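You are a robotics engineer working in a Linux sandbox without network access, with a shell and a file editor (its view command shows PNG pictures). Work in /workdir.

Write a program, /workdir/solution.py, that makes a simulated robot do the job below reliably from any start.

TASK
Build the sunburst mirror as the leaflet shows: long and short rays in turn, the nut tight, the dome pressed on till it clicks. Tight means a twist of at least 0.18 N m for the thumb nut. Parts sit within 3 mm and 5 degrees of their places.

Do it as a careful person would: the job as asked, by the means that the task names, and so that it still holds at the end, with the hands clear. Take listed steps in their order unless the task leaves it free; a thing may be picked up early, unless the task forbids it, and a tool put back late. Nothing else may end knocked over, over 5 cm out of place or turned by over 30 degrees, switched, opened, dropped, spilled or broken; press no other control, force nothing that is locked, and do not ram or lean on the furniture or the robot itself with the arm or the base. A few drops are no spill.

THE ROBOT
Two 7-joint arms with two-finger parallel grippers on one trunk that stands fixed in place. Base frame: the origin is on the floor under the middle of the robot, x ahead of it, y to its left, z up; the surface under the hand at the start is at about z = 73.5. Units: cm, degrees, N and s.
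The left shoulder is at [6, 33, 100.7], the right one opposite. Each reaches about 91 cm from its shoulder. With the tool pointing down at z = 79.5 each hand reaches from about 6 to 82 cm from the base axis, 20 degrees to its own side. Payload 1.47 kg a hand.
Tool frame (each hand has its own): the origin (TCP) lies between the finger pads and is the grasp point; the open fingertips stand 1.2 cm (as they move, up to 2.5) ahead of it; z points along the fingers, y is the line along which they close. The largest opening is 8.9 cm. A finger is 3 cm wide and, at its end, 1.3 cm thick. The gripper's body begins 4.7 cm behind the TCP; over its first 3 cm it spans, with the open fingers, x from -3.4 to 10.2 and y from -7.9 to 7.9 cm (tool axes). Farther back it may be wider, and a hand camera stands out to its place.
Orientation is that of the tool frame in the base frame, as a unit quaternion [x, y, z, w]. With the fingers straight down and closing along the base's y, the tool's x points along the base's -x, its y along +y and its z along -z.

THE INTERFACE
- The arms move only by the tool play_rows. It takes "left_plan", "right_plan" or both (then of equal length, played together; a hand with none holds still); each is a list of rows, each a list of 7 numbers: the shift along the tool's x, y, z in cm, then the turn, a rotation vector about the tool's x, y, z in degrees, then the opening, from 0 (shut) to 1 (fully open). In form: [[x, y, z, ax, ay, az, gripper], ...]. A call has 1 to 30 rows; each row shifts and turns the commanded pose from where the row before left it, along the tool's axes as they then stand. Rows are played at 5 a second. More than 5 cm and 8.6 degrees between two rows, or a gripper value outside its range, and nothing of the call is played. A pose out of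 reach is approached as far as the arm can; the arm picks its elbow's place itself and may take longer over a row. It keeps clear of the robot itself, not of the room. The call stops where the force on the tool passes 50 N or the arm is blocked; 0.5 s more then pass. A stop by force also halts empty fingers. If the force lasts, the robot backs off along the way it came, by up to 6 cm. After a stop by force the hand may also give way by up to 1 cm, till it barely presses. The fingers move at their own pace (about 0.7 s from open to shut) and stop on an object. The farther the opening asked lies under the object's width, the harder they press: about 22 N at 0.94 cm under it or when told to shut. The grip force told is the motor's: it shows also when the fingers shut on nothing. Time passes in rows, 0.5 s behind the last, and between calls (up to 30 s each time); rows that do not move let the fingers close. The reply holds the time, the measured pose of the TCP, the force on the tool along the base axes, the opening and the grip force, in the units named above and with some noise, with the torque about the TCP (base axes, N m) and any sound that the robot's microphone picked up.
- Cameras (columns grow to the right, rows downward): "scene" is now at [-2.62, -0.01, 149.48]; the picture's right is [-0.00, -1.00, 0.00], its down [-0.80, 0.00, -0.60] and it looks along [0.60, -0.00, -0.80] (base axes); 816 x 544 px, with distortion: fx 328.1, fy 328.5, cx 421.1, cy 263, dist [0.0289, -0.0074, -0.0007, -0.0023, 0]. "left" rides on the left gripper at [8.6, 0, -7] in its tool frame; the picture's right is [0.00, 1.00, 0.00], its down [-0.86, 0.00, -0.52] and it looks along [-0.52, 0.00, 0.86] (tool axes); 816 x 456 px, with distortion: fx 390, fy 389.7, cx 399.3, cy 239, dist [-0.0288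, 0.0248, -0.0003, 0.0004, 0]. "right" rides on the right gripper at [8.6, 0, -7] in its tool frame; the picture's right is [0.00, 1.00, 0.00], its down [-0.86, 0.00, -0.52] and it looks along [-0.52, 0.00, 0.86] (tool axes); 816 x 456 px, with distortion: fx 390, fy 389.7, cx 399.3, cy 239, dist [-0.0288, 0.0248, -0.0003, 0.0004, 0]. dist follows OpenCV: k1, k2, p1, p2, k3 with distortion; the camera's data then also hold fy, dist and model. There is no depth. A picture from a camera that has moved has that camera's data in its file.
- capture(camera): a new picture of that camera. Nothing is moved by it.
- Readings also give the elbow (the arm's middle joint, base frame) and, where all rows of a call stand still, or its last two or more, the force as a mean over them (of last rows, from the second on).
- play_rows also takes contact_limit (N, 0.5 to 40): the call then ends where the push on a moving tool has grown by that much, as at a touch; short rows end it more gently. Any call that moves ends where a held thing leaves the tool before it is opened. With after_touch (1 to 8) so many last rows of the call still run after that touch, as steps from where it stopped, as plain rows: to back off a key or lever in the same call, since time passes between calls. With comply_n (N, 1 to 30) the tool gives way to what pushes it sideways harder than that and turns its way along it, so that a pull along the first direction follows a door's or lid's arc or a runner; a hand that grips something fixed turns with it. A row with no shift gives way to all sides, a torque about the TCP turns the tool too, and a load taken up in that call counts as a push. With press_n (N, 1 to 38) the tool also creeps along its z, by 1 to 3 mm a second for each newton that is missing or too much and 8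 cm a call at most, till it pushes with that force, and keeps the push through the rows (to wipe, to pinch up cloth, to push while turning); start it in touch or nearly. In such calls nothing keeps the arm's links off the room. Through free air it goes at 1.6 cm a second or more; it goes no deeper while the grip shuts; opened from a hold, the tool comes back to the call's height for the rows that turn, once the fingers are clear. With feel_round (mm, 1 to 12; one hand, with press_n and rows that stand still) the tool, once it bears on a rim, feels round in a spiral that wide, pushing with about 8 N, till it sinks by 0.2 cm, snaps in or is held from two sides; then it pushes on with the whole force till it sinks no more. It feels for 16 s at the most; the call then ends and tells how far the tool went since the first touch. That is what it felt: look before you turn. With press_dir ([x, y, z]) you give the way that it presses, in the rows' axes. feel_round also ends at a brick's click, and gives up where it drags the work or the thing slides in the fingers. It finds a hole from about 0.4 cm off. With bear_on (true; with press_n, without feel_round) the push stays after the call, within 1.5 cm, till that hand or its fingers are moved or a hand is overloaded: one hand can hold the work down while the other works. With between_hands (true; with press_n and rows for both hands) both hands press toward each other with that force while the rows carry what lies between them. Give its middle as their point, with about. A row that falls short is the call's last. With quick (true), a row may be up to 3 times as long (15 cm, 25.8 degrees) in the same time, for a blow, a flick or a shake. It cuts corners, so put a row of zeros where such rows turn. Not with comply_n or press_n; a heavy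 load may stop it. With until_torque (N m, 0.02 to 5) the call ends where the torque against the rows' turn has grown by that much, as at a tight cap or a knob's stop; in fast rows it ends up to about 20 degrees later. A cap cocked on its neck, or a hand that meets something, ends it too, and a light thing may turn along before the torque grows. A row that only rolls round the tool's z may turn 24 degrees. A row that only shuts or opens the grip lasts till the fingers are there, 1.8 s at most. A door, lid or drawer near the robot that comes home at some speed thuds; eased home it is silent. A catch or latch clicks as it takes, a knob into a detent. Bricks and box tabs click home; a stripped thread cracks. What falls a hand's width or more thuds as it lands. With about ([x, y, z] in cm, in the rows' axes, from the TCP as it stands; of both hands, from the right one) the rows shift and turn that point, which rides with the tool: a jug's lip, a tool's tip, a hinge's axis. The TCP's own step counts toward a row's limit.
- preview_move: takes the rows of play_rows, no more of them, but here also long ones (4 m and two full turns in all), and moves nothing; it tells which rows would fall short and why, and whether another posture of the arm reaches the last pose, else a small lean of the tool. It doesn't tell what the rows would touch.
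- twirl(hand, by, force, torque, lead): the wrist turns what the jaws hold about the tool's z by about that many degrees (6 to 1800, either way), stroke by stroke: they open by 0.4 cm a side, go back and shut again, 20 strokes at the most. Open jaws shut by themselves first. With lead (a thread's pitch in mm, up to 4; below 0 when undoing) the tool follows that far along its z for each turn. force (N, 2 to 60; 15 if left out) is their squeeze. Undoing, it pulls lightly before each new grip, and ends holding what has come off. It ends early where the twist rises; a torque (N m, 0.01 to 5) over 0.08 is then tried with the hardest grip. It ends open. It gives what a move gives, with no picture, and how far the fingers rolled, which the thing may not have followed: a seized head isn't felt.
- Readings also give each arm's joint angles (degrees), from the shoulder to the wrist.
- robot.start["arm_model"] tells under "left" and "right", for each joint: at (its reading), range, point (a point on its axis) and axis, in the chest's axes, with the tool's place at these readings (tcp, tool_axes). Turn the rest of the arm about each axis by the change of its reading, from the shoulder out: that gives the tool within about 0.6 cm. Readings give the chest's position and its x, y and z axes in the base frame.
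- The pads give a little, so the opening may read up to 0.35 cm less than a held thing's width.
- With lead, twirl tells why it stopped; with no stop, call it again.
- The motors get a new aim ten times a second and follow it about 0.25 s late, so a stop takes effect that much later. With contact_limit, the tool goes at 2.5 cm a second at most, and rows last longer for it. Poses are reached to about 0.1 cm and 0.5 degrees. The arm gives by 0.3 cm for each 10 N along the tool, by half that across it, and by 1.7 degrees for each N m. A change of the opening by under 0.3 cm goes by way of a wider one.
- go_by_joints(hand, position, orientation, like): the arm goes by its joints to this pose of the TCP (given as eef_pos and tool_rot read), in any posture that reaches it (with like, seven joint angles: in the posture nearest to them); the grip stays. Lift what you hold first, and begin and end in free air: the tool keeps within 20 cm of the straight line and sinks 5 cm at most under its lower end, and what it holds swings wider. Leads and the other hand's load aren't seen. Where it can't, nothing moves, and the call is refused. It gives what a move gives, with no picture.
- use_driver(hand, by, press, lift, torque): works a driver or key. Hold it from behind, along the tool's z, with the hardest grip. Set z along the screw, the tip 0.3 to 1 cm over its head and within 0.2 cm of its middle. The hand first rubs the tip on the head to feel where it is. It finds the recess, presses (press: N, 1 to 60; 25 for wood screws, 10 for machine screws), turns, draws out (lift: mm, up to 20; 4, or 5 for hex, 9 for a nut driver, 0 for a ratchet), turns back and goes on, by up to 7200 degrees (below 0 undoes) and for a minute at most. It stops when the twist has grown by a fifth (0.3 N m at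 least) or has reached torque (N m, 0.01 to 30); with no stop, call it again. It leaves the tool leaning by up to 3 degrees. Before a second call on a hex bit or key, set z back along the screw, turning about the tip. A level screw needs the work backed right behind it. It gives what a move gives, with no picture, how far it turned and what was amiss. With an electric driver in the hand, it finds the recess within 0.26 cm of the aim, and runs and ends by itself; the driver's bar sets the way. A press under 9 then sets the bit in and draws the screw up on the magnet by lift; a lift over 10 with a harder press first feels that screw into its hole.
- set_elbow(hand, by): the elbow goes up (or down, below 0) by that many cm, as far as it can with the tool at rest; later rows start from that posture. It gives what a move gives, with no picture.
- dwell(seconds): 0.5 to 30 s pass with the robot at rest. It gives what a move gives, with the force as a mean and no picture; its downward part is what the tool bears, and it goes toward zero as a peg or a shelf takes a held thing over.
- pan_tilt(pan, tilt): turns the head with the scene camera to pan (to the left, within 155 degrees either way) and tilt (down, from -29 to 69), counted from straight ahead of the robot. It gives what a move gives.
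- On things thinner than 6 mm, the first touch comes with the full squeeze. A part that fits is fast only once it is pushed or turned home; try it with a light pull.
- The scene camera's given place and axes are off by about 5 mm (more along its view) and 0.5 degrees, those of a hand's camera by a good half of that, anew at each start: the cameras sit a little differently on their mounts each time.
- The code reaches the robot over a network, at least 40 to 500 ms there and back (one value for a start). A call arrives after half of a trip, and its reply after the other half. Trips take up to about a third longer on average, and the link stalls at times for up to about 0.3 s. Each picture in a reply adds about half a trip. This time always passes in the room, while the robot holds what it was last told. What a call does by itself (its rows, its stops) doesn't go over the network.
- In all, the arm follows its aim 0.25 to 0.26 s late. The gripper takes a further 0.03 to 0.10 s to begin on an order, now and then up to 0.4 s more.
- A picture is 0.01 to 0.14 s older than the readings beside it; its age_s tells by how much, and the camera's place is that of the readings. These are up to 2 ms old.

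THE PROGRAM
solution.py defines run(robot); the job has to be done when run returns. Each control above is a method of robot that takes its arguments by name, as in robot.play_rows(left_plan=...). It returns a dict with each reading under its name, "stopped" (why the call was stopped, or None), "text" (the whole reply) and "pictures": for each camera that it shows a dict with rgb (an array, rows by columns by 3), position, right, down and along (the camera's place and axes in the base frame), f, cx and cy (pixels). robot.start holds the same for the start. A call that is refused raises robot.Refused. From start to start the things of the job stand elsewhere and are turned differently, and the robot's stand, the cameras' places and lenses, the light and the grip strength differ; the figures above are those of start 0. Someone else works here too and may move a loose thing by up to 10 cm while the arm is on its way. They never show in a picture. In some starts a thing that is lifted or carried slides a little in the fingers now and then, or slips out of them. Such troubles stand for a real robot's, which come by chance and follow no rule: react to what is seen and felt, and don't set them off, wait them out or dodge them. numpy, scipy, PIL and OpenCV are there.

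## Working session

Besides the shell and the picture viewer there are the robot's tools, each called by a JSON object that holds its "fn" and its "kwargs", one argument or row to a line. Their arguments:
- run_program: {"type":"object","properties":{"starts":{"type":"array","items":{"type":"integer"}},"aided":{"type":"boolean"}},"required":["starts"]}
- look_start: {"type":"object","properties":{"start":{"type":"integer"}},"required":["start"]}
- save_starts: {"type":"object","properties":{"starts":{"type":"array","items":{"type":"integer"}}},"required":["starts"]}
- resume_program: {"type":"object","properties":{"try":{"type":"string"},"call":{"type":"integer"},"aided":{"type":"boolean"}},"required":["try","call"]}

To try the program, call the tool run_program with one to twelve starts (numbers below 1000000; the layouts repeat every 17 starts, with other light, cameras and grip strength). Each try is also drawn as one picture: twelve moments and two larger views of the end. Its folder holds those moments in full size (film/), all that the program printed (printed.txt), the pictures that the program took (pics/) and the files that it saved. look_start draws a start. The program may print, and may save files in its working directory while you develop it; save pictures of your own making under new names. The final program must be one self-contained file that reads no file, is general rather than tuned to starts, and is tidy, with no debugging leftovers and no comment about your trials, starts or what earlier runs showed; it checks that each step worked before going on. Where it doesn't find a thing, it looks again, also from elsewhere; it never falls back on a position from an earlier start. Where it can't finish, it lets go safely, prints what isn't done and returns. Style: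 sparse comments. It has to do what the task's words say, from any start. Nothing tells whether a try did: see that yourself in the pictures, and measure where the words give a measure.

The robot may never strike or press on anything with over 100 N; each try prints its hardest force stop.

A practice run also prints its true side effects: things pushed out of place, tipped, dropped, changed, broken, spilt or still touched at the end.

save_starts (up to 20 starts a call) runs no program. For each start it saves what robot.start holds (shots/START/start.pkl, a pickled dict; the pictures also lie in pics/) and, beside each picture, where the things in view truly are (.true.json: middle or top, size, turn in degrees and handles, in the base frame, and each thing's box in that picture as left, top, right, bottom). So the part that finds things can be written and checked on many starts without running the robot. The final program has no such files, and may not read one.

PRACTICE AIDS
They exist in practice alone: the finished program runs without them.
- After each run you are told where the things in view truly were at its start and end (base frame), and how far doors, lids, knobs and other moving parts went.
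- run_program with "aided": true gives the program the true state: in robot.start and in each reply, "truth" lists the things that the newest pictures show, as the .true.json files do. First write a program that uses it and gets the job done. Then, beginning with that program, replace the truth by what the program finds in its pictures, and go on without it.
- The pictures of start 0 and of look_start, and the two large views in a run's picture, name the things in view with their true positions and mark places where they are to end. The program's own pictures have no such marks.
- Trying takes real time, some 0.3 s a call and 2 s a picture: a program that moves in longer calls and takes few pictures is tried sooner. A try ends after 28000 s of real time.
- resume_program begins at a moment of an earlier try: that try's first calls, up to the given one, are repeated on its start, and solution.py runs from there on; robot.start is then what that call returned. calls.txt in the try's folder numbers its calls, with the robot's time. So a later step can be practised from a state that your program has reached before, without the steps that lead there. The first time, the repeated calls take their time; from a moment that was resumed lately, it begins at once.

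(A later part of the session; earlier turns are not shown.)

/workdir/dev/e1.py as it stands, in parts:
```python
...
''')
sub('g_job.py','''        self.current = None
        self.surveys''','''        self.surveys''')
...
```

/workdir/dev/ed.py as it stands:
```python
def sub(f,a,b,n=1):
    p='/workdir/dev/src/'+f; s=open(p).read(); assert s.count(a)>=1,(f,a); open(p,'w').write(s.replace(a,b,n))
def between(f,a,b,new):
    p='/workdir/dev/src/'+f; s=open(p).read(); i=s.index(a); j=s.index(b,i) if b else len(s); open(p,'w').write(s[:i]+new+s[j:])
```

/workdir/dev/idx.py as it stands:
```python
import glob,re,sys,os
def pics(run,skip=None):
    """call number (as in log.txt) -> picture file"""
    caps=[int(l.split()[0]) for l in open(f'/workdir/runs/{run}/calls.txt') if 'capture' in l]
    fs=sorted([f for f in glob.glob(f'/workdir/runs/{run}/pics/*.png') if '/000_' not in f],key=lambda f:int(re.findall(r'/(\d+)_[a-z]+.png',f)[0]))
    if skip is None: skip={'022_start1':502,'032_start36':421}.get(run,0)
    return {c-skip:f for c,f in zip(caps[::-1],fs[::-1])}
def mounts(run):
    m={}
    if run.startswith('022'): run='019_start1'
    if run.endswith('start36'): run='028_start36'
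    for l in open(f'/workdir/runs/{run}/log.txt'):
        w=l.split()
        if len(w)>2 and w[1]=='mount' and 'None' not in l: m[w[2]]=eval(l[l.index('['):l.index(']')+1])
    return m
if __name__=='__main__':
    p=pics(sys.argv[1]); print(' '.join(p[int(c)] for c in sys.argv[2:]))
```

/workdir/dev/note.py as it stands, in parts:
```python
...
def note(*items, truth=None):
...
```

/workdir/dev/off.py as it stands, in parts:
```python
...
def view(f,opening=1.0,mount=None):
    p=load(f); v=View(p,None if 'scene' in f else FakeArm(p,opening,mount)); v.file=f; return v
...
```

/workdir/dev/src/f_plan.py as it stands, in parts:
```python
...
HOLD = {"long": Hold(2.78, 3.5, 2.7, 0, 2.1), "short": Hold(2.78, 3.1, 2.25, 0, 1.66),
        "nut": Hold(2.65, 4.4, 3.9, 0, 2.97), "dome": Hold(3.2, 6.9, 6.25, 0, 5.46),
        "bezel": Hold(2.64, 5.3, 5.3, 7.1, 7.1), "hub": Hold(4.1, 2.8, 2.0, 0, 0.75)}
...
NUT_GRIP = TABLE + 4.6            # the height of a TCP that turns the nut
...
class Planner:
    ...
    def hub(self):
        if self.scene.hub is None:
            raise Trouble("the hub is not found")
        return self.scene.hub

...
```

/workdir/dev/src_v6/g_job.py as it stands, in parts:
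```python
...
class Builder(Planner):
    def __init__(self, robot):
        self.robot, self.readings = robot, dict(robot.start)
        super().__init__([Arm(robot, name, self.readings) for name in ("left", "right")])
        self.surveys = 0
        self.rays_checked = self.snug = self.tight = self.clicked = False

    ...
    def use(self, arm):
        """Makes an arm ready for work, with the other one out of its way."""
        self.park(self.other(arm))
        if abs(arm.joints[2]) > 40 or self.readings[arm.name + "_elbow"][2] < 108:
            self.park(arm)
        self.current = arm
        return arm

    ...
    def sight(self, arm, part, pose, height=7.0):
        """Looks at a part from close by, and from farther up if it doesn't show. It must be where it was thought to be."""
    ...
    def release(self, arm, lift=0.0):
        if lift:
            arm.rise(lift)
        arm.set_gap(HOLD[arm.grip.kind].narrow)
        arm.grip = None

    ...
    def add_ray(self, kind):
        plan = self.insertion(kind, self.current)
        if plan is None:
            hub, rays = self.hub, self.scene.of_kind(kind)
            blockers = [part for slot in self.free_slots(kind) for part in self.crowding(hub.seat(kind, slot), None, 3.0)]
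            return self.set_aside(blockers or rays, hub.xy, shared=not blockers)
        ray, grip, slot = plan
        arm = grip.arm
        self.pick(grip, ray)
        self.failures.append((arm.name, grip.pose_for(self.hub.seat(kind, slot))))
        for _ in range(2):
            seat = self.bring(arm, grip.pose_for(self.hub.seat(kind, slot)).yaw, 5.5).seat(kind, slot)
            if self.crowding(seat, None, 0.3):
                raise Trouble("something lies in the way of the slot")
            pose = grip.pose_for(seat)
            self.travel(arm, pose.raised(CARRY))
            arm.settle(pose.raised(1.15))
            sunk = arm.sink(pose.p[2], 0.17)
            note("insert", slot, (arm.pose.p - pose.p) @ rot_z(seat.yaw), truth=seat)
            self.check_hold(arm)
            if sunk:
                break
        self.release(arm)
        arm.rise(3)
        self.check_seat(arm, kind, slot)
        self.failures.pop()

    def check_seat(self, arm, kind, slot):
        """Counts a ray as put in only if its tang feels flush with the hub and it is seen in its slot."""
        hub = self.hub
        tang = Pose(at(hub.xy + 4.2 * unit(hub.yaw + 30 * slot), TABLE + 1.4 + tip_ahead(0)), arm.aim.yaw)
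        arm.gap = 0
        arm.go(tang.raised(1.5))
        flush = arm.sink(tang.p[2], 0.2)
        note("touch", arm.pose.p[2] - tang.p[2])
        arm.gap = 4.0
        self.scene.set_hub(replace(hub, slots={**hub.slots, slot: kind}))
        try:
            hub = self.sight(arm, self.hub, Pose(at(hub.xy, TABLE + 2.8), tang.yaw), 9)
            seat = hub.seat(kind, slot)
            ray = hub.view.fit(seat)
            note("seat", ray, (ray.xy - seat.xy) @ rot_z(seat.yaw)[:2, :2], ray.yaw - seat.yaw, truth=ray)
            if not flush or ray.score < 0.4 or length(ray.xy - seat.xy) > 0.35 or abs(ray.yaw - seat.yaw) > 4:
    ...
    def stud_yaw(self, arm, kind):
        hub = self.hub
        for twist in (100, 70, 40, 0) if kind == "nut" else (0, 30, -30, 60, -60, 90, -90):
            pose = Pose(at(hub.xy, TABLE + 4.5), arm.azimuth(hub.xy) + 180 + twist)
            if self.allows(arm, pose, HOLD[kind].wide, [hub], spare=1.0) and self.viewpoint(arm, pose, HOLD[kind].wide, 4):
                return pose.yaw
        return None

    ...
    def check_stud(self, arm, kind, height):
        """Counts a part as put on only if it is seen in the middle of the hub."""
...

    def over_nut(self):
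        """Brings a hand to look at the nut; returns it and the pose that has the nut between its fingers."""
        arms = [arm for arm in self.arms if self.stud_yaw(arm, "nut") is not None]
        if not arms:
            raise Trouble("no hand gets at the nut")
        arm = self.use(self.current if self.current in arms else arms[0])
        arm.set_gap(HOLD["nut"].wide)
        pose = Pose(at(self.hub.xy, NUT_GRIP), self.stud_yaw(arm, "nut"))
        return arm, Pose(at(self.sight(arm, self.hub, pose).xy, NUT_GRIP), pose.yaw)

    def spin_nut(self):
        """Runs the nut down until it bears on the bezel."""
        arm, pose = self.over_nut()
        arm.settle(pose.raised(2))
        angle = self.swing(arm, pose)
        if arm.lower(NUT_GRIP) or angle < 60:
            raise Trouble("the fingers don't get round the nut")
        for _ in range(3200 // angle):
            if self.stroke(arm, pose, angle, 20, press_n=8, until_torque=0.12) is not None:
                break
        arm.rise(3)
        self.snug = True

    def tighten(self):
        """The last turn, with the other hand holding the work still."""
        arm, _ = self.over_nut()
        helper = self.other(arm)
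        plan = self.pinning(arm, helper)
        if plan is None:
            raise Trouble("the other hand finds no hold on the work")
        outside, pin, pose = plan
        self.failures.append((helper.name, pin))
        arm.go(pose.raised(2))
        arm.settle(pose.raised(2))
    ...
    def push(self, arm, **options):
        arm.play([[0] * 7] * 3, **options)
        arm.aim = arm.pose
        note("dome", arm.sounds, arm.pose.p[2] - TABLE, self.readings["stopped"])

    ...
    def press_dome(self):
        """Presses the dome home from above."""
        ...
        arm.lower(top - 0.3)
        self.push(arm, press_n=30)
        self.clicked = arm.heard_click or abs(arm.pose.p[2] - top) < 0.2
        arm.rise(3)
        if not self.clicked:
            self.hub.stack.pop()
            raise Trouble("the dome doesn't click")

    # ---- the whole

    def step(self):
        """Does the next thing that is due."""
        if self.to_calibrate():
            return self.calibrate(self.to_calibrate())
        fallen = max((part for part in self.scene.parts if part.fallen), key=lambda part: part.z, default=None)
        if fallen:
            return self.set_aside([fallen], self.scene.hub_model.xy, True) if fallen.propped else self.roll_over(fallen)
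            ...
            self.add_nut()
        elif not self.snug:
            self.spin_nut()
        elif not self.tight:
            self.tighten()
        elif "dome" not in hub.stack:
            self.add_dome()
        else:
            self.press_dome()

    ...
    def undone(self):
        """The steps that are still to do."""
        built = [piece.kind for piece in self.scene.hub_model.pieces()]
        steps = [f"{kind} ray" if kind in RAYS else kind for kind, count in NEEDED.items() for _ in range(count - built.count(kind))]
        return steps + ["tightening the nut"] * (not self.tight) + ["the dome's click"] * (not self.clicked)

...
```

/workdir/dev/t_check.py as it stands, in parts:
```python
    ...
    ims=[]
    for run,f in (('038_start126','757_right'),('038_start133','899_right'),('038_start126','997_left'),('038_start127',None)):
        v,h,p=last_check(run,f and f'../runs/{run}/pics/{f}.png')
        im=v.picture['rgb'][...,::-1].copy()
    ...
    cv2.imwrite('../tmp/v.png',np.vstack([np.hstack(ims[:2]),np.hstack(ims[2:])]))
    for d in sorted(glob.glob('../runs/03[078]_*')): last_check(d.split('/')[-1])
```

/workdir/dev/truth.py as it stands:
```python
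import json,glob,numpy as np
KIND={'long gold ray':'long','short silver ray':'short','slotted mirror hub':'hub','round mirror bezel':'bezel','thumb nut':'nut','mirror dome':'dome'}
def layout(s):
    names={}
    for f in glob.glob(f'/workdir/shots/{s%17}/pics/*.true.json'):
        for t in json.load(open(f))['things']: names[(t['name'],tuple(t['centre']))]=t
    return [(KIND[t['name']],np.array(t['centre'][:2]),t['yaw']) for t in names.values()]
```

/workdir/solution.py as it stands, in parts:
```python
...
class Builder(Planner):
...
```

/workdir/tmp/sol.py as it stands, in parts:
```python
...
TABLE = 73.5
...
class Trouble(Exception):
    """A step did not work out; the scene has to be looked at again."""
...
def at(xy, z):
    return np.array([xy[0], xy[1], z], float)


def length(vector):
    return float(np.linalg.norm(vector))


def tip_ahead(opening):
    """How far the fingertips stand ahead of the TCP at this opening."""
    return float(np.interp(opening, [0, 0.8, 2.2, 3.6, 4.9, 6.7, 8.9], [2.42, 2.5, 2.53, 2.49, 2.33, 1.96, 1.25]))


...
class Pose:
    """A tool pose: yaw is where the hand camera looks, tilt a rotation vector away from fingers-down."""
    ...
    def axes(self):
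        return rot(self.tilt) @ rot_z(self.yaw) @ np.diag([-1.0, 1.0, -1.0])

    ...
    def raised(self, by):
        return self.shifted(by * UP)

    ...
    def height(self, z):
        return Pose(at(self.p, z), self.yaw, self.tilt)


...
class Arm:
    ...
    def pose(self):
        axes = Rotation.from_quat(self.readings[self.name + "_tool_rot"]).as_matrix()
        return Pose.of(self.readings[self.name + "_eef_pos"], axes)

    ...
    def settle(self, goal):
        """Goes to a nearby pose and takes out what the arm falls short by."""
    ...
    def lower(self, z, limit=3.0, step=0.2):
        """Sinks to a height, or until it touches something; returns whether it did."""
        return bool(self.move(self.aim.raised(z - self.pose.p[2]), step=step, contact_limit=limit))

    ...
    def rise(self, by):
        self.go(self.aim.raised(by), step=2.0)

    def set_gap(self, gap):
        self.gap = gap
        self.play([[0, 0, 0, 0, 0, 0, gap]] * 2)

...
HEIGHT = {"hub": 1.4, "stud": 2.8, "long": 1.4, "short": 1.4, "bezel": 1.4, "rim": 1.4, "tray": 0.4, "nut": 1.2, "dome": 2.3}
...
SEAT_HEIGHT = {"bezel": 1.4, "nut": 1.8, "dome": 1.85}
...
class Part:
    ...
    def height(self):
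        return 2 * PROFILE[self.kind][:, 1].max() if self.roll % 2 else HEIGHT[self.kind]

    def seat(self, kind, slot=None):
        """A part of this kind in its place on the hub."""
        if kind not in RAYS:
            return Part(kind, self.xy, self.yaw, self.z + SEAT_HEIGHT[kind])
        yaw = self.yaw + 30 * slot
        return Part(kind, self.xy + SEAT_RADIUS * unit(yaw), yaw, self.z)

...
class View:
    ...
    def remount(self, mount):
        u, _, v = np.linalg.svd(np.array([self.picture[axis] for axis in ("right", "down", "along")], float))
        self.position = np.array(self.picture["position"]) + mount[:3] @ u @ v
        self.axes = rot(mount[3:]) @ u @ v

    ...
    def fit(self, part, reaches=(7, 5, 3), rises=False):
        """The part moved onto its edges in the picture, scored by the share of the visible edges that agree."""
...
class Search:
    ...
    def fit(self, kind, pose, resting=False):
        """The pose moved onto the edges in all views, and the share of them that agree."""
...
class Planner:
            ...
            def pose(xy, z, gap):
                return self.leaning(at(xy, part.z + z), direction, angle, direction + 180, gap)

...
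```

```bash
cd /workdir/dev; grep -h " dome \| stacked \| stud " ../runs/0[2-3]*/log.txt 2>/dev/null | grep -v "sight\|grasp\|gauge\|survey" | cut -c1-200 | tail -70
cat > t_check2.py <<'E'
from off import *
import idx, re, sol
sol.note=lambda *a,**k:None
rng=np.random.default_rng(0)
def trial(run,f=None):
    P=idx.pics(run); f=f or P[max(P)]
    v=view(f,6.25); v.arm.calibrated=5
    xy=(v.pose.p+v.pose.axes@(2.5,0,7))[:2]
    m=Part('hub',xy,slots={s:('long','short')[s%2] for s in range(12)},stack=['bezel','nut','dome'])
    best=max((v.fit(replace(m,yaw=y),(10,6,4,3)) for y in range(0,60,4)),key=lambda p:p.score)
    out=[]
    for i in range(8):
        v.remount(np.r_[rng.normal(0,.2,3),rng.normal(0,.25,3)])
        h=v.fit(best,(10,6,4,3))
        p=v.fit(h.seat('dome'),(10,6,4,3))
        out.append((p.score,length(p.xy-h.xy)))
    out=np.array(out)
    print(run,f.split('/')[-1],'score',out[:,0].min().round(2),np.median(out[:,0]).round(2),'off',np.median(out[:,1]).round(2),out[:,1].max().round(2))
for run,f in (('038_start126','757_right'),('038_start133','899_right')): trial(run,f'../runs/{run}/pics/{f}.png')
for d in sorted(glob.glob('../runs/03[078]_*')): trial(d.split('/')[-1])
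E
timeout 500 python3 t_check2.py
```

```text
 482 stacked <bezel 39.04 11.23 -13.7 z1.40 s0.75> [0.0, 0.01] z 1.44 | true [0.06, -0.03] z 75.6 yaw 42.0 t0
 495 stud [0.01, 0.0, 0.72] | true [-0.02, 0.04] z 76.7 yaw 154.0 t0
 500 stacked <nut 39.18 11.23 -13.5 z2.45 s0.96> [0.03, 0.03] z 2.28 | true [-0.08, 0.07] z 76.6 yaw -40.0 t0
 596 stud [0.03, 0.01, 0.05] | true [-0.03, 0.03] z 76.6 yaw 19.0 t0
 597 dome snap 5.14 None
 601 stacked <dome 39.20 11.21 -14.4 z1.85 s0.45> [-0.0, 0.06] z 1.55 | true [0.0, -0.01] z 76.6 yaw 19.0 t0
 434 stud [-0.02, -0.01, -0.18] | true [0.01, 0.02] z 75.6 yaw -75.0 t0
 439 stacked <bezel 56.29 2.10 -12.7 z1.40 s0.75> [0.0, 0.0] z 1.42 | true [0.01, 0.0] z 75.6 yaw -74.0 t0
 458 stud [0.04, -0.12, 0.71] | true [-0.01, -0.12] z 76.7 yaw -32.0 t0
 463 stacked <nut 56.43 2.03 -13.0 z2.45 s0.71> [0.05, -0.03] z 4.36 | true [-0.03, 0.07] z 76.6 yaw 134.0 t0
 553 stud [0.1, 0.07, 0.17] | true [0.1, 0.01] z 76.7 yaw -175.0 t0
 554 dome snap 5.14 stopped in row 3 (right hand): it sank and bears again, or is held from two sides; the commanded pose is now the measured one
 558 stacked <dome 56.62 1.94 -15.6 z1.85 s0.57> [0.03, 0.01] z 1.87 | true [0.08, -0.04] z 76.6 yaw -175.0 t0
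 558 stud [0.03, -0.03, -0.15] | true [-0.02, -0.05] z 75.6 yaw -50.0 t0
 563 stacked <bezel 50.14 7.66 -8.3 z1.40 s0.73> [0.01, -0.02] z 1.45 | true [-0.04, 0.04] z 75.6 yaw -49.0 t0
 578 stud [-0.07, 0.01, 0.7] | true [-0.05, -0.01] z 76.7 yaw 43.0 t0
 583 stacked <nut 50.17 7.79 -8.9 z2.45 s0.91> [0.02, 0.04] z 2.13 | true [0.03, 0.01] z 76.6 yaw -147.0 t0
 722 stud [0.07, 0.01, 0.05] | true [0.01, -0.09] z 76.6 yaw -23.0 t0
 723 dome snap 5.16 None
 727 stacked <dome 50.23 7.83 -3.4 z1.85 s0.62> [0.04, 0.03] z 1.81 | true [0.07, -0.03] z 76.6 yaw -23.0 t0
 909 stud [-0.27, -0.12, 0.25] | true [-0.12, 0.03] z 76.1 yaw 102.0 t1
 914 stacked <bezel 44.63 2.83 1.6 z1.40 s0.77> [-0.0, -0.02] z 1.48 | true [-0.03, -0.03] z 75.6 yaw 103.0 t0
 934 stud [0.06, 0.01, 0.72] | true [0.09, -0.05] z 76.7 yaw -133.0 t0
 944 stacked <nut 44.89 2.94 1.6 z2.45 s0.66> [0.02, 0.01] z 3.09 | true [-0.09, -0.04] z 76.6 yaw 27.0 t0
1062 stud [0.01, 0.04, 0.99] | true [-0.15, 0.0] z 77.5 yaw 14.0 t0
1063 dome snap 4.96 stopped in row 3 (right hand): it sank and bears again, or is held from two sides; the commanded pose is now the measured one
1067 stacked <dome 44.94 3.02 0.7 z1.85 s0.45> [0.02, 0.13] z 1.47 | true [0.06, -0.12] z 76.6 yaw 14.0 t0
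 954 stud [-0.01, 0.06, -0.2] | true [-0.04, 0.06] z 75.6 yaw 85.0 t0
 959 stacked <bezel 51.03 8.68 3.1 z1.40 s0.64> [0.01, 0.0] z 1.50 | true [0.07, 0.02] z 75.6 yaw 85.0 t0
1027 stud [-0.07, -0.02, 0.29] | true [-0.13, -0.04] z 76.2 yaw -79.0 t180
1035 stacked <nut 50.91 8.80 2.7 z2.45 s0.41> [-0.2, 0.11] z 3.68 | true [0.19, -0.1] z 75.9 yaw 80.0 t180
 925 stud [-0.01, 0.01, -0.12] | true [-0.02, -0.03] z 75.8 yaw 41.0 t0
 930 stacked <bezel 39.68 10.85 -13.3 z1.40 s0.74> [-0.01, 0.03] z 1.45 | true [0.02, -0.05] z 75.6 yaw 41.0 t0
 948 stud [-0.04, -0.15, 0.74] | true [-0.03, -0.15] z 76.7 yaw 154.0 t0
 956 stacked <nut 39.72 10.69 -13.6 z2.45 s0.77> [0.06, -0.02] z 2.49 | true [-0.02, 0.01] z 76.6 yaw -45.0 t0
1071 TROUBLE TESTDROP dome 2541.20 right [38.3, 7.9, 83.0] o7.88 hub[40.0,11.1,74.9]-13.0;long[34.2,4.7,74.2]-132.0;short[33.3,8.9,74.2]-161.0;short[38.4,4.2,74.2]-103.0;bezel[40.0,11.0,75.6]40.0;nut[
1183 TROUBLE not found: dome 2809.60 right [49.9, -53.0, 90.5] o1.03 
1295 TROUBLE not found: dome 3072.60 right [57.2, -52.6, 90.4] o1.03 
1407 TROUBLE not found: dome 3341.20 right [49.8, -53.3, 90.5] o1.03 
1519 TROUBLE not found: dome 3625.80 right [50.0, -53.1, 90.4] o1.03 
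 631 stud [0.06, 0.0, 0.05] | true [0.05, 0.0] z 75.6 yaw 148.0 t0
 636 stacked <bezel 54.08 2.97 -12.1 z1.40 s0.65> [0.02, -0.03] z 1.48 | true [0.02, -0.07] z 75.6 yaw 148.0 t0
 656 stud [0.0, -0.01, 0.73] | true [-0.01, -0.06] z 76.7 yaw 129.0 t0
 666 stacked <nut 54.23 2.95 -12.3 z2.45 s0.62> [0.07, -0.03] z 3.09 | true [-0.03, 0.05] z 76.6 yaw -71.0 t0
 780 stud [-0.0, 0.08, 0.08] | true [-0.02, -0.0] z 76.6 yaw 57.0 t0
 781 dome snap 5.05 None
 785 stacked <dome 54.06 2.97 -10.8 z1.85 s0.62> [0.05, 0.01] z 1.87 | true [-0.06, 0.03] z 76.6 yaw 57.0 t0
 920 stud [-0.01, 0.0, -0.2] | true [0.01, 0.07] z 75.6 yaw -116.0 t0
 925 stacked <bezel 58.73 0.76 3.3 z1.40 s0.71> [0.02, 0.01] z 1.47 | true [-0.03, 0.04] z 75.6 yaw -116.0 t0
 992 stud [-0.02, 0.03, 0.73] | true [-0.03, 0.08] z 76.7 yaw -123.0 t0
1002 stacked <nut 58.72 0.82 3.0 z2.45 s0.71> [0.02, -0.02] z 2.32 | true [-0.02, 0.08] z 76.6 yaw 38.0 t0
1119 TROUBLE TESTDROP dome 2568.50 right [56.2, 0.2, 83.1] o7.91 hub[58.8,0.9,74.9]-87.0;short[52.9,-2.9,74.2]-146.0;short[52.5,4.0,74.2]154.0;bezel[58.7,0.9,75.6]-114.0;nut[58.8,0.9,75.9]-155.0;dome[
1177 stud [-0.02, 0.02, 0.98] | true [-0.04, 0.05] z 77.5 yaw -102.0 t0
1178 dome snap 5.02 stopped in row 3 (right hand): it sank and bears again, or is held from two sides; the commanded pose is now the measured one
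1182 stacked <dome 58.66 0.96 3.4 z1.85 s0.55> [0.08, 0.03] z 2.11 | true [0.04, -0.06] z 76.6 yaw -102.0 t0
 563 stud [-0.01, 0.01, -0.21] | true [0.01, -0.07] z 75.6 yaw 86.0 t0
 568 stacked <bezel 55.32 0.27 6.7 z1.40 s0.84> [-0.01, 0.0] z 1.45 | true [-0.02, 0.03] z 75.6 yaw 86.0 t0
 587 stud [-0.07, 0.01, 0.72] | true [-0.08, 0.04] z 76.7 yaw 74.0 t0
 597 stacked <nut 55.41 0.31 6.0 z2.45 s0.73> [0.04, -0.01] z 2.30 | true [-0.01, 0.09] z 76.6 yaw -126.0 t0
 699 TROUBLE TESTDROP dome 1619.40 right [52.2, -6.1, 83.3] o7.84 short[56.3,-6.7,74.2]-82.0;short[49.9,-4.0,74.2]-143.0;long[52.2,-7.7,74.2]-112.0;dome[51.6,-7.9,76.0]-100.0
 749 stud [-0.04, 0.03, 0.05] | true [-0.03, -0.0] z 76.6 yaw -57.0 t0
 750 dome snap 5.21 None
 754 stacked <dome 55.29 0.38 7.2 z1.85 s0.45> [0.04, -0.02] z 1.57 | true [0.01, 0.12] z 76.6 yaw -57.0 t0
  79 flipped dome left [39.5, -14.8, 90.5] o0.99 dome[37.9,-15.1,74.7]-146.0
 128 flipped dome left [39.5, -14.9, 90.5] o1.01 dome[38.0,-15.2,74.6]164.0
 219 stud [-0.05, 0.06, 0.59] | true [-0.06, 0.14] z 76.5 yaw -58.0 t180
 226 stacked <nut 49.80 1.31 18.7 z2.45 s0.50> [-0.14, 0.01] z 3.25 | true [0.2, -0.01] z 75.9 yaw 103.0 t180
  99 stud [-0.05, -0.03, 0.37] | true [-0.09, 0.03] z 76.3 yaw -108.0 t180
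 185 stud [-0.05, 0.03, 0.71] | true [-0.08, 0.01] z 76.7 yaw -77.0 t0
 103 TROUBLE TESTDROP dome 1119.50 right [46.3, -5.9, 83.0] o7.95 short[52.1,-5.4,74.2]-71.0;long[48.3,-7.3,74.2]-101.0;short[45.3,-4.1,74.2]-132.0;dome[46.0,-7.4,76.0]176.0 298
038_start126 757_right.png score 0.34 0.64 off 0.1 0.18
038_start133 899_right.png score 0.39 0.55 off 0.17 0.2
030_start102 726_right.png score 0.43 0.66 off 0.09 0.37
030_start103 655_right.png score 0.48 0.59 off 0.04 0.1
030_start104 718_right.png score 0.48 0.58 off 0.14 0.19
030_start105 777_right.png score 0.55 0.62 off 0.09 0.17
030_start106 875_right.png score 0.43 0.49 off 0.13 0.26
030_start107 654_right.png score 0.39 0.54 off 0.15 0.5
030_start108 629_right.png score 0.52 0.55 off 0.09 0.14
030_start109 822_right.png score 0.43 0.5 off 0.15 0.24
030_start110 663_right.png score 0.41 0.57 off 0.15 0.4
030_start111 807_right.png score 0.57 0.7 off 0.17 0.22
030_start112 894_right.png score 0.46 0.56 off 0.11 0.15
030_start113 706_left.png score 0.55 0.62 off 0.16 0.24
037_start114 621_right.png score 0.52 0.63 off 0.09 0.12
037_start115 755_right.png score 0.45 0.59 off 0.14 0.21
037_start116 769_right.png score 0.5 0.54 off 0.04 0.07
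037_start117 662_right.png score 0.55 0.58 off 0.13 0.21
037_start118 708_right.png score 0.54 0.62 off 0.07 0.18
037_start119 675_right.png score 0.54 0.58 off 0.09 0.17
037_start120 662_right.png score 0.52 0.62 off 0.09 0.12
037_start121 651_right.png score 0.5 0.54 off 0.11 0.29
037_start122 746_right.png score 0.5 0.58 off 0.1 0.25
037_start123 1047_right.png score 0.48 0.58 off 0.12 0.23
037_start124 695_right.png score 0.32 0.47 off 0.06 0.23
037_start125 724_right.png score 0.54 0.57 off 0.16 0.27
038_start126 997_left.png score 0.46 0.52 off 0.1 0.21
038_start127 662_right.png score 0.46 0.54 off 0.06 0.13
038_start128 825_right.png score 0.52 0.57 off 0.15 0.22
038_start129 698_right.png score 0.52 0.62 off 0.17 0.18
038_start130 725_left.png score 0.39 0.49 off 0.07 0.15
038_start131 641_right.png score 0.41 0.5 off 0.09 0.12
038_start132 848_right.png score 0.43 0.52 off 0.15 0.28
038_start133 1017_left.png score 0.54 0.7 off 0.14 0.53
038_start134 663_right.png score 0.55 0.62 off 0.08 0.12
038_start135 808_right.png score 0.59 0.62 off 0.06 0.11
038_start140 799_right.png score 0.43 0.54 off 0.06 0.17
038_start141 736_right.png score 0.41 0.52 off 0.43 0.46
```

```bash
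cd /workdir/dev; cp -r src src_v7; python3 - <<'E'
from ed import *
between('g_job.py','    def over_nut(self):','    def spin_nut(self):','''    def over_top(self, kind, z):
        """Brings a hand to look at the topmost part; returns it and the pose that has it over the stud at that height."""
        arms = [arm for arm in self.arms if self.stud_yaw(arm, kind) is not None]
        if not arms:
            raise Trouble(f"no hand gets at the {kind}")
        arm = self.use(self.current if self.current in arms else arms[0])
        arm.set_gap(HOLD[kind].wide)
        pose = Pose(at(self.hub.xy, z), self.stud_yaw(arm, kind))
        return arm, Pose(at(self.sight(arm, self.hub, pose).xy, z), pose.yaw)

''')
sub('g_job.py','arm, pose = self.over_nut()','arm, pose = self.over_top("nut", NUT_GRIP)')
sub('g_job.py','arm, _ = self.over_nut()','arm, _ = self.over_top("nut", NUT_GRIP)')
between('g_job.py','''            self.release(arm)
            arm.rise(3)
            self.check_stud(arm, "dome"''','    # ---- the whole','''            self.release(arm)
            self.hub.stack.append("dome")
            arm.rise(3)

    def check_dome(self):
        """Feels from above whether the dome is down in its place, and presses it harder if it hasn't clicked."""
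        top = TABLE + SEAT_HEIGHT["dome"] + HEIGHT["dome"] + tip_ahead(0)
        arm, pose = self.over_top("dome", top)
        arm.set_gap(0)
        arm.settle(pose.raised(2))
        if arm.lower(top - 0.7) and not self.clicked:
            self.push(arm, press_n=30)
        self.capped = abs(arm.pose.p[2] - top) < 0.45
        note("top", arm.pose.p[2] - top, self.readings[arm.name + "_ft_force"], truth=self.hub.seat("dome"))
        arm.rise(3)
        if not self.capped:
            self.hub.stack.pop()
            raise Trouble("the dome is not down on the nut")

''')
sub('g_job.py','self.press_dome()','self.check_dome()')
sub('g_job.py','self.tight = self.clicked = False','self.tight = self.clicked = self.capped = False')
sub('g_job.py','''["the dome's click"] * (not self.clicked)''','''["pressing the dome home"] * (not self.capped)''')
E
grep -n "over_nut\|press_dome\|\.clicked\|capped\|\.stack" src/*.py; grep -n "HOLD = " -A10 src/f_plan.py; grep -n "def tip_ahead" -A4 src/*.py; cat build.sh; cat note.py
```

```text
src/c_parts.py:85:        return [self] + stud + [self.seat(kind, slot) for slot, kind in self.slots.items()] + [self.seat(k) for k in self.stack]
src/c_parts.py:97:        if self.stack:
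src/c_parts.py:98:            shown = [circle_edges(5.33, 1.2, 96)] + [circle_edges(1.7, 0.38, 64)] * (self.stack == ["bezel"])
src/d_vision.py:56:        return np.stack([self.picture["f"] * u + self.picture["cx"], self.picture["fy"] * v + self.picture["cy"]], -1)
src/d_vision.py:135:        uv = self.project(np.stack([x, y, np.full_like(x, z)], -1))
src/d_vision.py:148:        span = 180 if model.kind in RAYS else 30 if model.stack else 15 if model.kind == "hub" else 0
src/e_search.py:34:    return Rotation.from_euler("ZYX", np.stack([yaw, -pitch, -roll], -1), degrees=True).as_matrix()
src/g_job.py:14:        self.rays_checked = self.snug = self.tight = self.clicked = self.capped = False
src/g_job.py:419:        self.scene.set_hub(replace(hub, stack=hub.stack + [kind]))
src/g_job.py:427:            self.scene.hub_model.stack.pop()
src/g_job.py:554:            self.clicked = arm.heard_click
src/g_job.py:556:            self.hub.stack.append("dome")
src/g_job.py:565:        if arm.lower(top - 0.7) and not self.clicked:
src/g_job.py:567:        self.capped = abs(arm.pose.p[2] - top) < 0.45
src/g_job.py:570:        if not self.capped:
src/g_job.py:571:            self.hub.stack.pop()
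src/g_job.py:596:        elif "bezel" not in hub.stack:
src/g_job.py:598:        elif "nut" not in hub.stack:
src/g_job.py:604:        elif "dome" not in hub.stack:
src/g_job.py:641:        return steps + ["tightening the nut"] * (not self.tight) + ["pressing the dome home"] * (not self.capped)
14:HOLD = {"long": Hold(2.78, 3.5, 2.7, 0, 2.1), "short": Hold(2.78, 3.1, 2.25, 0, 1.66),
15-        "nut": Hold(2.65, 4.4, 3.9, 0, 2.97), "dome": Hold(3.2, 6.9, 6.25, 0, 5.46),
16-        "bezel": Hold(2.64, 5.3, 5.3, 7.1, 7.1), "hub": Hold(4.1, 2.8, 2.0, 0, 0.75)}
17-# How far off the usual grip a part may be taken where there is little room.
18-ALONGS = {"long": (0.5, -0.5, -1.5, 1.5, 2.5, 3.5, 4.2), "short": (-0.7, 0.1, -1.8, 0.9),
19-          "nut": (0, 0.8, -0.8, 1.1, -1.1, 1.35, -1.35)}
20-CARRY = 3.4                       # a load's underside is kept this far above the table
21-CHECK_VIEWS = ((-100, 6, 3, 0), (-50, 13, 1, 4), (0, 5, 3, 0), (50, 11, 2, -4), (100, 6, 3, 0))   # twist, up, ahead, aside
22-NUT_GRIP = TABLE + 4.6            # the height of a TCP that turns the nut
23-ELBOW_ROOM = 2.3                  # left between parts, so that the fingers still get at them
24-
src/a_base.py:51:def tip_ahead(opening):
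src/a_base.py-52-    """How far the fingertips stand ahead of the TCP at this opening."""
src/a_base.py-53-    return float(np.interp(opening, [0, 0.8, 2.2, 3.6, 4.9, 6.7, 8.9], [2.42, 2.5, 2.53, 2.49, 2.33, 1.96, 1.25]))
src/a_base.py-54-
src/a_base.py-55-
cd /workdir && cat dev/src/*.py dev/note.py > solution.py && python3 -m py_compile solution.py


_LOG = {"robot": None, "truth": []}
_KIND = {'long gold ray': 'long', 'short silver ray': 'short', 'slotted mirror hub': 'hub', 'round mirror bezel': 'bezel', 'thumb nut': 'nut', 'mirror dome': 'dome'}


def note(*items, truth=None):
    def text(v):
        if isinstance(v, Part):
            return f"<{v.kind} {v.xy[0]:.2f} {v.xy[1]:.2f} {wrap(v.yaw):.1f} z{v.z - TABLE:.2f} s{v.score:.2f}>"
        if isinstance(v, np.ndarray):
            return str(np.round(v, 2).tolist())
        return f"{v:.2f}" if isinstance(v, float) else str(v)[:260]
    line = f"{_LOG.get('calls', 0):4d} " + " ".join(text(v) for v in items)
    if truth is not None:
        near = [t for t in _LOG["truth"] if _KIND.get(t["name"]) == truth.kind]
        if near:
            def place(t):
                back = (PROFILE[truth.kind][0, 0] + PROFILE[truth.kind][-1, 0]) / 2 if truth.kind in RAYS else 0
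                return np.array(t["centre"][:2]) - back * unit(t["yaw"])
            t = min(near, key=lambda t: length(place(t) - truth.xy))
            line += f" | true {np.round(place(t) - truth.xy, 2).tolist()} z {t['centre'][2]} yaw {t['yaw']} t{t.get('tilt')}"
    with open("log.txt", "a") as f:
        f.write(line + "\n")


def dump(b):
    import pickle
    try:
        sc = b.scene
        data = dict(parts=[dict(vars(p), view=None) for p in sc.parts], hub=dict(vars(sc.hub_model), view=None), solid=np.packbits(sc.solid),
                    bare=sc.bare, inside=sc.inside, failures=[(n, vars(p)) for n, p in b.failures], mounts=[a.mount for a in b.arms])
        pickle.dump(data, open(f"scene_{_LOG['calls']}.pkl", "wb"))
    except Exception as e:
        return repr(e)


def around(arm):
    if arm is None: return ""
    p = arm.pose.p
    return f"{arm.name} {np.round(p, 1).tolist()} o{arm.opening} " + ";".join(f"{_KIND.get(t['name'])}{t['centre']}{t['yaw']}" for t in _LOG["truth"] if length(np.array(t["centre"][:2]) - p[:2]) < 6 or t["centre"][2] > 74.35 and _KIND.get(t["name"]) in RAYS).replace(" ", "")


class _Spy:
    def __init__(self, robot):
        self._robot = robot
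        _LOG["calls"] = 0

    def __getattr__(self, name):
        thing = getattr(self._robot, name)
        if name in ("start", "Refused"):
            return thing

        def call(**arguments):
            reply = thing(**arguments)
            _LOG["calls"] += 1
            if reply.get("truth"):
                _LOG["truth"] = reply["truth"]
            if reply.get("heard"):
                note("HEARD", reply["heard"])
            return reply
        return call


_run = run


def run(robot):
    import traceback
    try:
        _run(_Spy(robot))
    except Exception:
        with open("log.txt", "a") as f:
            f.write(traceback.format_exc())
        raise
```

```bash
cd /workdir; python3 - <<'E'
for s in (130,141,127):
    L=[l.split() for l in open(f'runs/038_start{s}/calls.txt') if l.strip()]
    L=[l for l in L if l[0].isdigit()]
    t=[float(l[1]) for l in L]
    print(s,len(L))
    print(' '.join(f"{'C' if 'capture' in l[3] else 'J' if 'joints' in l[3] else ''}{t[i]-t[i-1]:.0f}" for i,l in enumerate(L) if i>len(L)-260))
E
```

```text
130 670
C0 2 6 C0 5 C0 5 C0 8 J1 1 4 C0 3 1 1 1 4 2 2 C0 5 C0 2 1 1 5 1 2 2 3 C0 6 J1 2 5 C0 3 1 1 1 3 2 2 7 C0 3 1 3 3 2 3 2 3 1 1 1 1 2 3 C0 8 1 J2 1 7 C0 3 1 1 1 3 4 2 3 1 1 1 1 4 2 3 1 4 2 3 1 4 2 3 1 1 4 2 3 1 4 2 3 1 1 1 1 4 2 3 1 1 4 2 3 1 1 1 1 4 2 3 1 1 1 1 4 2 3 1 1 2 1 3 C0 5 1 1 2 6 2 1 4 3 1 7 1 2 1 1 1 1 1 4 2 1 1 1 4 2 2 1 1 4 1 1 1 1 1 1 1 4 1 1 1 1 1 4 1 1 1 1 1 1 4 1 1 1 1 2 2 7 J2 1 2 6 C0 4 C0 4 C0 4 C0 4 C0 5 7 3 C0 6 1 1 1 1 7 3 2 1 1 3 3 1 4 2 1 1 1 4 1 1 1 1 2 1 1 1 1 2 2 7 3 J1 6 J2 2 5 C0 3 3 2 2 4 C0 3 1 3 1 2 2 3 C0 6 J1
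141 682
2 3 1 2 2 4 3 C0 6 J1 1 6 C0 5 C0 5 C0 7 J2 1 4 C0 3 1 1 1 4 1 2 C0 5 C0 3 1 1 1 5 1 2 2 3 C0 6 J1 2 4 C0 3 1 1 1 3 2 2 7 1 C0 2 1 1 3 1 3 2 3 1 1 2 3 C0 2 2 C0 2 1 3 4 2 3 1 4 2 3 1 4 2 3 1 1 1 1 4 2 4 1 2 1 1 4 2 3 1 1 4 2 3 1 4 2 3 1 4 2 3 1 4 2 3 1 4 1 3 1 1 1 2 1 3 C0 6 1 1 2 5 2 1 1 1 3 3 1 7 1 2 1 1 1 1 1 3 1 1 1 1 1 1 1 4 1 1 1 1 1 1 1 3 1 1 1 1 3 1 1 1 1 4 2 1 1 1 1 1 1 4 1 1 1 1 2 2 5 J1 1 2 5 C0 4 C0 4 C0 4 C0 4 C0 4 3 C0 6 1 1 1 7 1 2 1 1 3 3 1 2 1 1 1 1 1 1 1 2 1 1 1 1 1 2 2 7 2 J1 2 5 C0 3 2 2 2 4 C0 3 1 1 1 3 1 2 2 3 C0 6 J2
127 608
3 3 C0 2 7 3 C0 2 1 1 1 2 1 2 6 C0 4 2 1 1 1 1 3 3 1 2 2 4 2 C0 3 5 C0 2 2 1 3 1 2 1 7 1 C0 4 C0 4 C0 4 C0 4 C0 7 6 C0 3 1 1 1 2 2 2 4 C0 4 2 1 2 3 1 2 2 4 3 C0 2 5 C0 4 C0 5 C0 7 J1 1 5 C0 2 1 1 1 4 1 2 C0 4 C0 2 1 1 2 3 3 1 1 2 3 C0 6 J1 1 5 C0 3 1 1 1 2 1 2 6 C0 2 1 1 1 3 1 3 2 3 1 1 1 1 2 3 C0 7 1 J1 1 7 C0 3 1 1 3 4 2 3 1 4 2 3 1 1 1 1 4 2 3 1 4 2 3 1 1 1 1 4 2 3 1 1 4 2 3 1 4 2 3 1 1 1 1 4 2 3 1 1 1 1 4 2 3 1 1 1 1 4 1 3 1 1 1 2 1 3 C0 5 1 1 1 1 1 8 2 1 1 1 3 3 1 6 1 1 1 1 1 2 1 1 1 1 1 2 7 1 J2 2 4 C0 3 1 2 1 2 4 C0 2 1 3 2 1 2 3 C0 6 J1
```

```bash
cd /workdir/dev; python3 - <<'E'
from ed import *
sub('g_job.py','            self.hub.stack.append("dome")','            self.scene.hub_model.stack.append("dome")')
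sub('g_job.py','''            self.hub.stack.pop()
            raise Trouble("the dome is not down''','''            self.scene.hub_model.stack.pop()
            raise Trouble("the dome is not down''')
E
grep -n "def hub" -A6 src/f_plan.py; sed -n 543,575p src/g_job.py; sh build.sh; cd ..; python3 dev/lint.py solution.py
```

```text
71:    def hub(self):
72-        if self.scene.hub is None:
73-            raise Trouble("the hub is not found")
74-        return self.scene.hub
75-
76-    def other(self, arm):
77-        return self.arms[arm is self.arms[0]]
        arm = self.take_for_stud("dome")
        if arm:
            pose = self.over_stud(arm, "dome")
            arm.sounds = ""
            arm.lower(pose.p[2] - 0.1, step=0.15)
            note("stud", arm.pose.p - pose.p, truth=self.hub.seat("dome"))
            self.check_hold(arm)
            for force in (12, 16, 20):
                self.push(arm, press_n=force, **{} if arm.heard_click else {"feel_round": 4})
                if arm.heard_click:
                    break
            self.clicked = arm.heard_click
            self.release(arm)
            self.scene.hub_model.stack.append("dome")
            arm.rise(3)

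    def check_dome(self):
        """Feels from above whether the dome is down in its place, and presses it harder if it hasn't clicked."""
        top = TABLE + SEAT_HEIGHT["dome"] + HEIGHT["dome"] + tip_ahead(0)
        arm, pose = self.over_top("dome", top)
        arm.set_gap(0)
        arm.settle(pose.raised(2))
        if arm.lower(top - 0.7) and not self.clicked:
            self.push(arm, press_n=30)
        self.capped = abs(arm.pose.p[2] - top) < 0.45
        note("top", arm.pose.p[2] - top, self.readings[arm.name + "_ft_force"], truth=self.hub.seat("dome"))
        arm.rise(3)
        if not self.capped:
            self.scene.hub_model.stack.pop()
            raise Trouble("the dome is not down on the nut")

    # ---- the whole

undefined set()
unknown attrs {'copy'}
unused ['__getattr__', '__post_init__']
```

```bash
cd /workdir; cat >> solution.py <<'E'


_check = Builder.check_dome


def _twice(self):
    _check(self)
    self.clicked = False
    _check(self)


Builder.check_dome = _twice
E
python3 -m py_compile solution.py && echo ok
```

```text
ok
```

{"fn": "run_program", "kwargs": {
  "starts": [126,133],
  "aided": true
}}

```text
start 126: the program ran to its end; ended at 1895 s after 717 calls; force stops 0; side effects: none; picture: runs/039_start126/film.png
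truly, at the start (base frame, cm): slotted mirror hub middle [44.4, 19.3, 74.9], turned 94.0 degrees; long gold ray middle [52.8, 60.9, 74.2], turned -169.0 degrees; short silver ray middle [56.4, 20.6, 74.2], turned -53.0 degrees; long gold ray middle [35.3, 34.1, 74.2], turned 18.0 degrees; short silver ray middle [37.5, -22.1, 74.2], turned -118.0 degrees; long gold ray middle [32.1, 23.7, 74.2], turned 74.0 degrees; short silver ray middle [30.1, -17.5, 74.2], turned 74.0 degrees; long gold ray middle [55.6, 32.3, 74.2], turned -125.0 degrees; short silver ray middle [42.3, 0.3, 74.2], turned -171.0 degrees; long gold ray middle [53.2, 44.7, 74.2], turned 7.0 degrees; short silver ray middle [37.9, 6.5, 74.2], turned -2.0 degrees; long gold ray middle [51.4, 50.9, 74.2], turned 173.0 degrees; short silver ray middle [55.4, -10.3, 74.2], turned 112.0 degrees; round mirror bezel middle [35.5, 53.6, 74.2], turned 103.0 degrees; thumb nut middle [50.6, -25.9, 74.1], turned -155.0 degrees; mirror dome middle [55.1, 5.5, 74.6], turned 111.0 degrees
truly, at the end (base frame, cm): slotted mirror hub middle [42.0, 15.5, 74.9], turned 93.0 degrees; long gold ray middle [49.6, 11.6, 74.2], turned -27.0 degrees; short silver ray middle [38.2, 21.3, 74.2], turned 124.0 degrees; long gold ray middle [42.4, 7.0, 74.2], turned -87.0 degrees; short silver ray middle [48.9, 15.9, 74.2], turned 3.0 degrees; long gold ray middle [34.3, 19.4, 74.2], turned 154.0 degrees; short silver ray middle [38.8, 9.4, 74.2], turned -117.0 degrees; long gold ray middle [41.5, 24.1, 74.2], turned 94.0 degrees; short silver ray middle [35.0, 15.2, 74.2], turned -176.0 degrees; long gold ray middle [49.1, 20.2, 74.2], turned 34.0 degrees; short silver ray middle [45.8, 9.6, 74.2], turned -57.0 degrees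; long gold ray middle [34.9, 10.9, 74.2], turned -146.0 degrees; short silver ray middle [45.1, 21.7, 74.2], turned 64.0 degrees; round mirror bezel middle [42.0, 15.5, 75.6], turned 48.0 degrees; mirror dome middle [42.0, 15.5, 76.6], turned -94.0 degrees; silver mirror tile middle [32.8, -43.1, 74.2], turned 86.0 degrees
the long has been moved
the long is not where it was
the fingers missed the long

start 133: the program ran to its end; ended at 1442 s after 637 calls; force stops 0; side effects: none; picture: runs/039_start133/film.png
truly, at the start (base frame, cm): slotted mirror hub middle [36.7, 9.8, 74.9], turned -12.0 degrees; long gold ray middle [38.5, 26.5, 74.2], turned -140.0 degrees; short silver ray middle [38.4, -3.1, 74.2], turned 20.0 degrees; long gold ray middle [60.2, 14.5, 74.2], turned 25.0 degrees; short silver ray middle [39.5, -16.8, 74.2], turned 85.0 degrees; long gold ray middle [29.7, 33.2, 74.2], turned 91.0 degrees; short silver ray middle [55.9, -7.0, 74.2], turned -15.0 degrees; long gold ray middle [49.0, 16.7, 74.2], turned -73.0 degrees; short silver ray middle [49.9, 7.8, 74.2], turned -16.0 degrees; long gold ray middle [67.6, 36.0, 74.2], turned 174.0 degrees; short silver ray middle [57.9, -29.1, 74.2], turned 36.0 degrees; long gold ray middle [64.3, 25.2, 74.2], turned 87.0 degrees; short silver ray middle [43.8, -28.8, 74.2], turned 160.0 degrees; round mirror bezel middle [39.0, 46.0, 74.2], turned 91.0 degrees; thumb nut middle [47.2, -1.5, 74.1], turned -59.0 degrees; mirror dome middle [32.5, -18.6, 74.6], turned -4.0 degrees
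truly, at the end (base frame, cm): slotted mirror hub middle [39.1, 10.7, 74.9], turned -15.0 degrees; long gold ray middle [36.8, 19.0, 74.2], turned 107.0 degrees; short silver ray middle [32.4, 8.8, 74.2], turned -164.0 degrees; long gold ray middle [47.4, 8.5, 74.2], turned -15.0 degrees; short silver ray middle [40.9, 17.4, 74.2], turned 76.0 degrees; long gold ray middle [30.8, 12.9, 74.2], turned 166.0 degrees; short silver ray middle [44.0, 5.7, 74.2], turned -45.0 degrees; long gold ray middle [45.1, 16.8, 74.2], turned 46.0 degrees; short silver ray middle [34.2, 15.6, 74.2], turned 136.0 degrees; long gold ray middle [41.3, 2.4, 74.2], turned -75.0 degrees; short silver ray middle [45.8, 12.5, 74.2], turned 15.0 degrees; long gold ray middle [33.1, 4.6, 74.2], turned -134.0 degrees; short silver ray middle [37.3, 4.0, 74.2], turned -105.0 degrees; round mirror bezel middle [39.1, 10.7, 75.6], turned 38.0 degrees; mirror dome middle [39.1, 10.7, 76.6], turned 18.0 degrees; black mirror tile middle [32.8, -44.8, 74.2], turned 80.0 degrees
```

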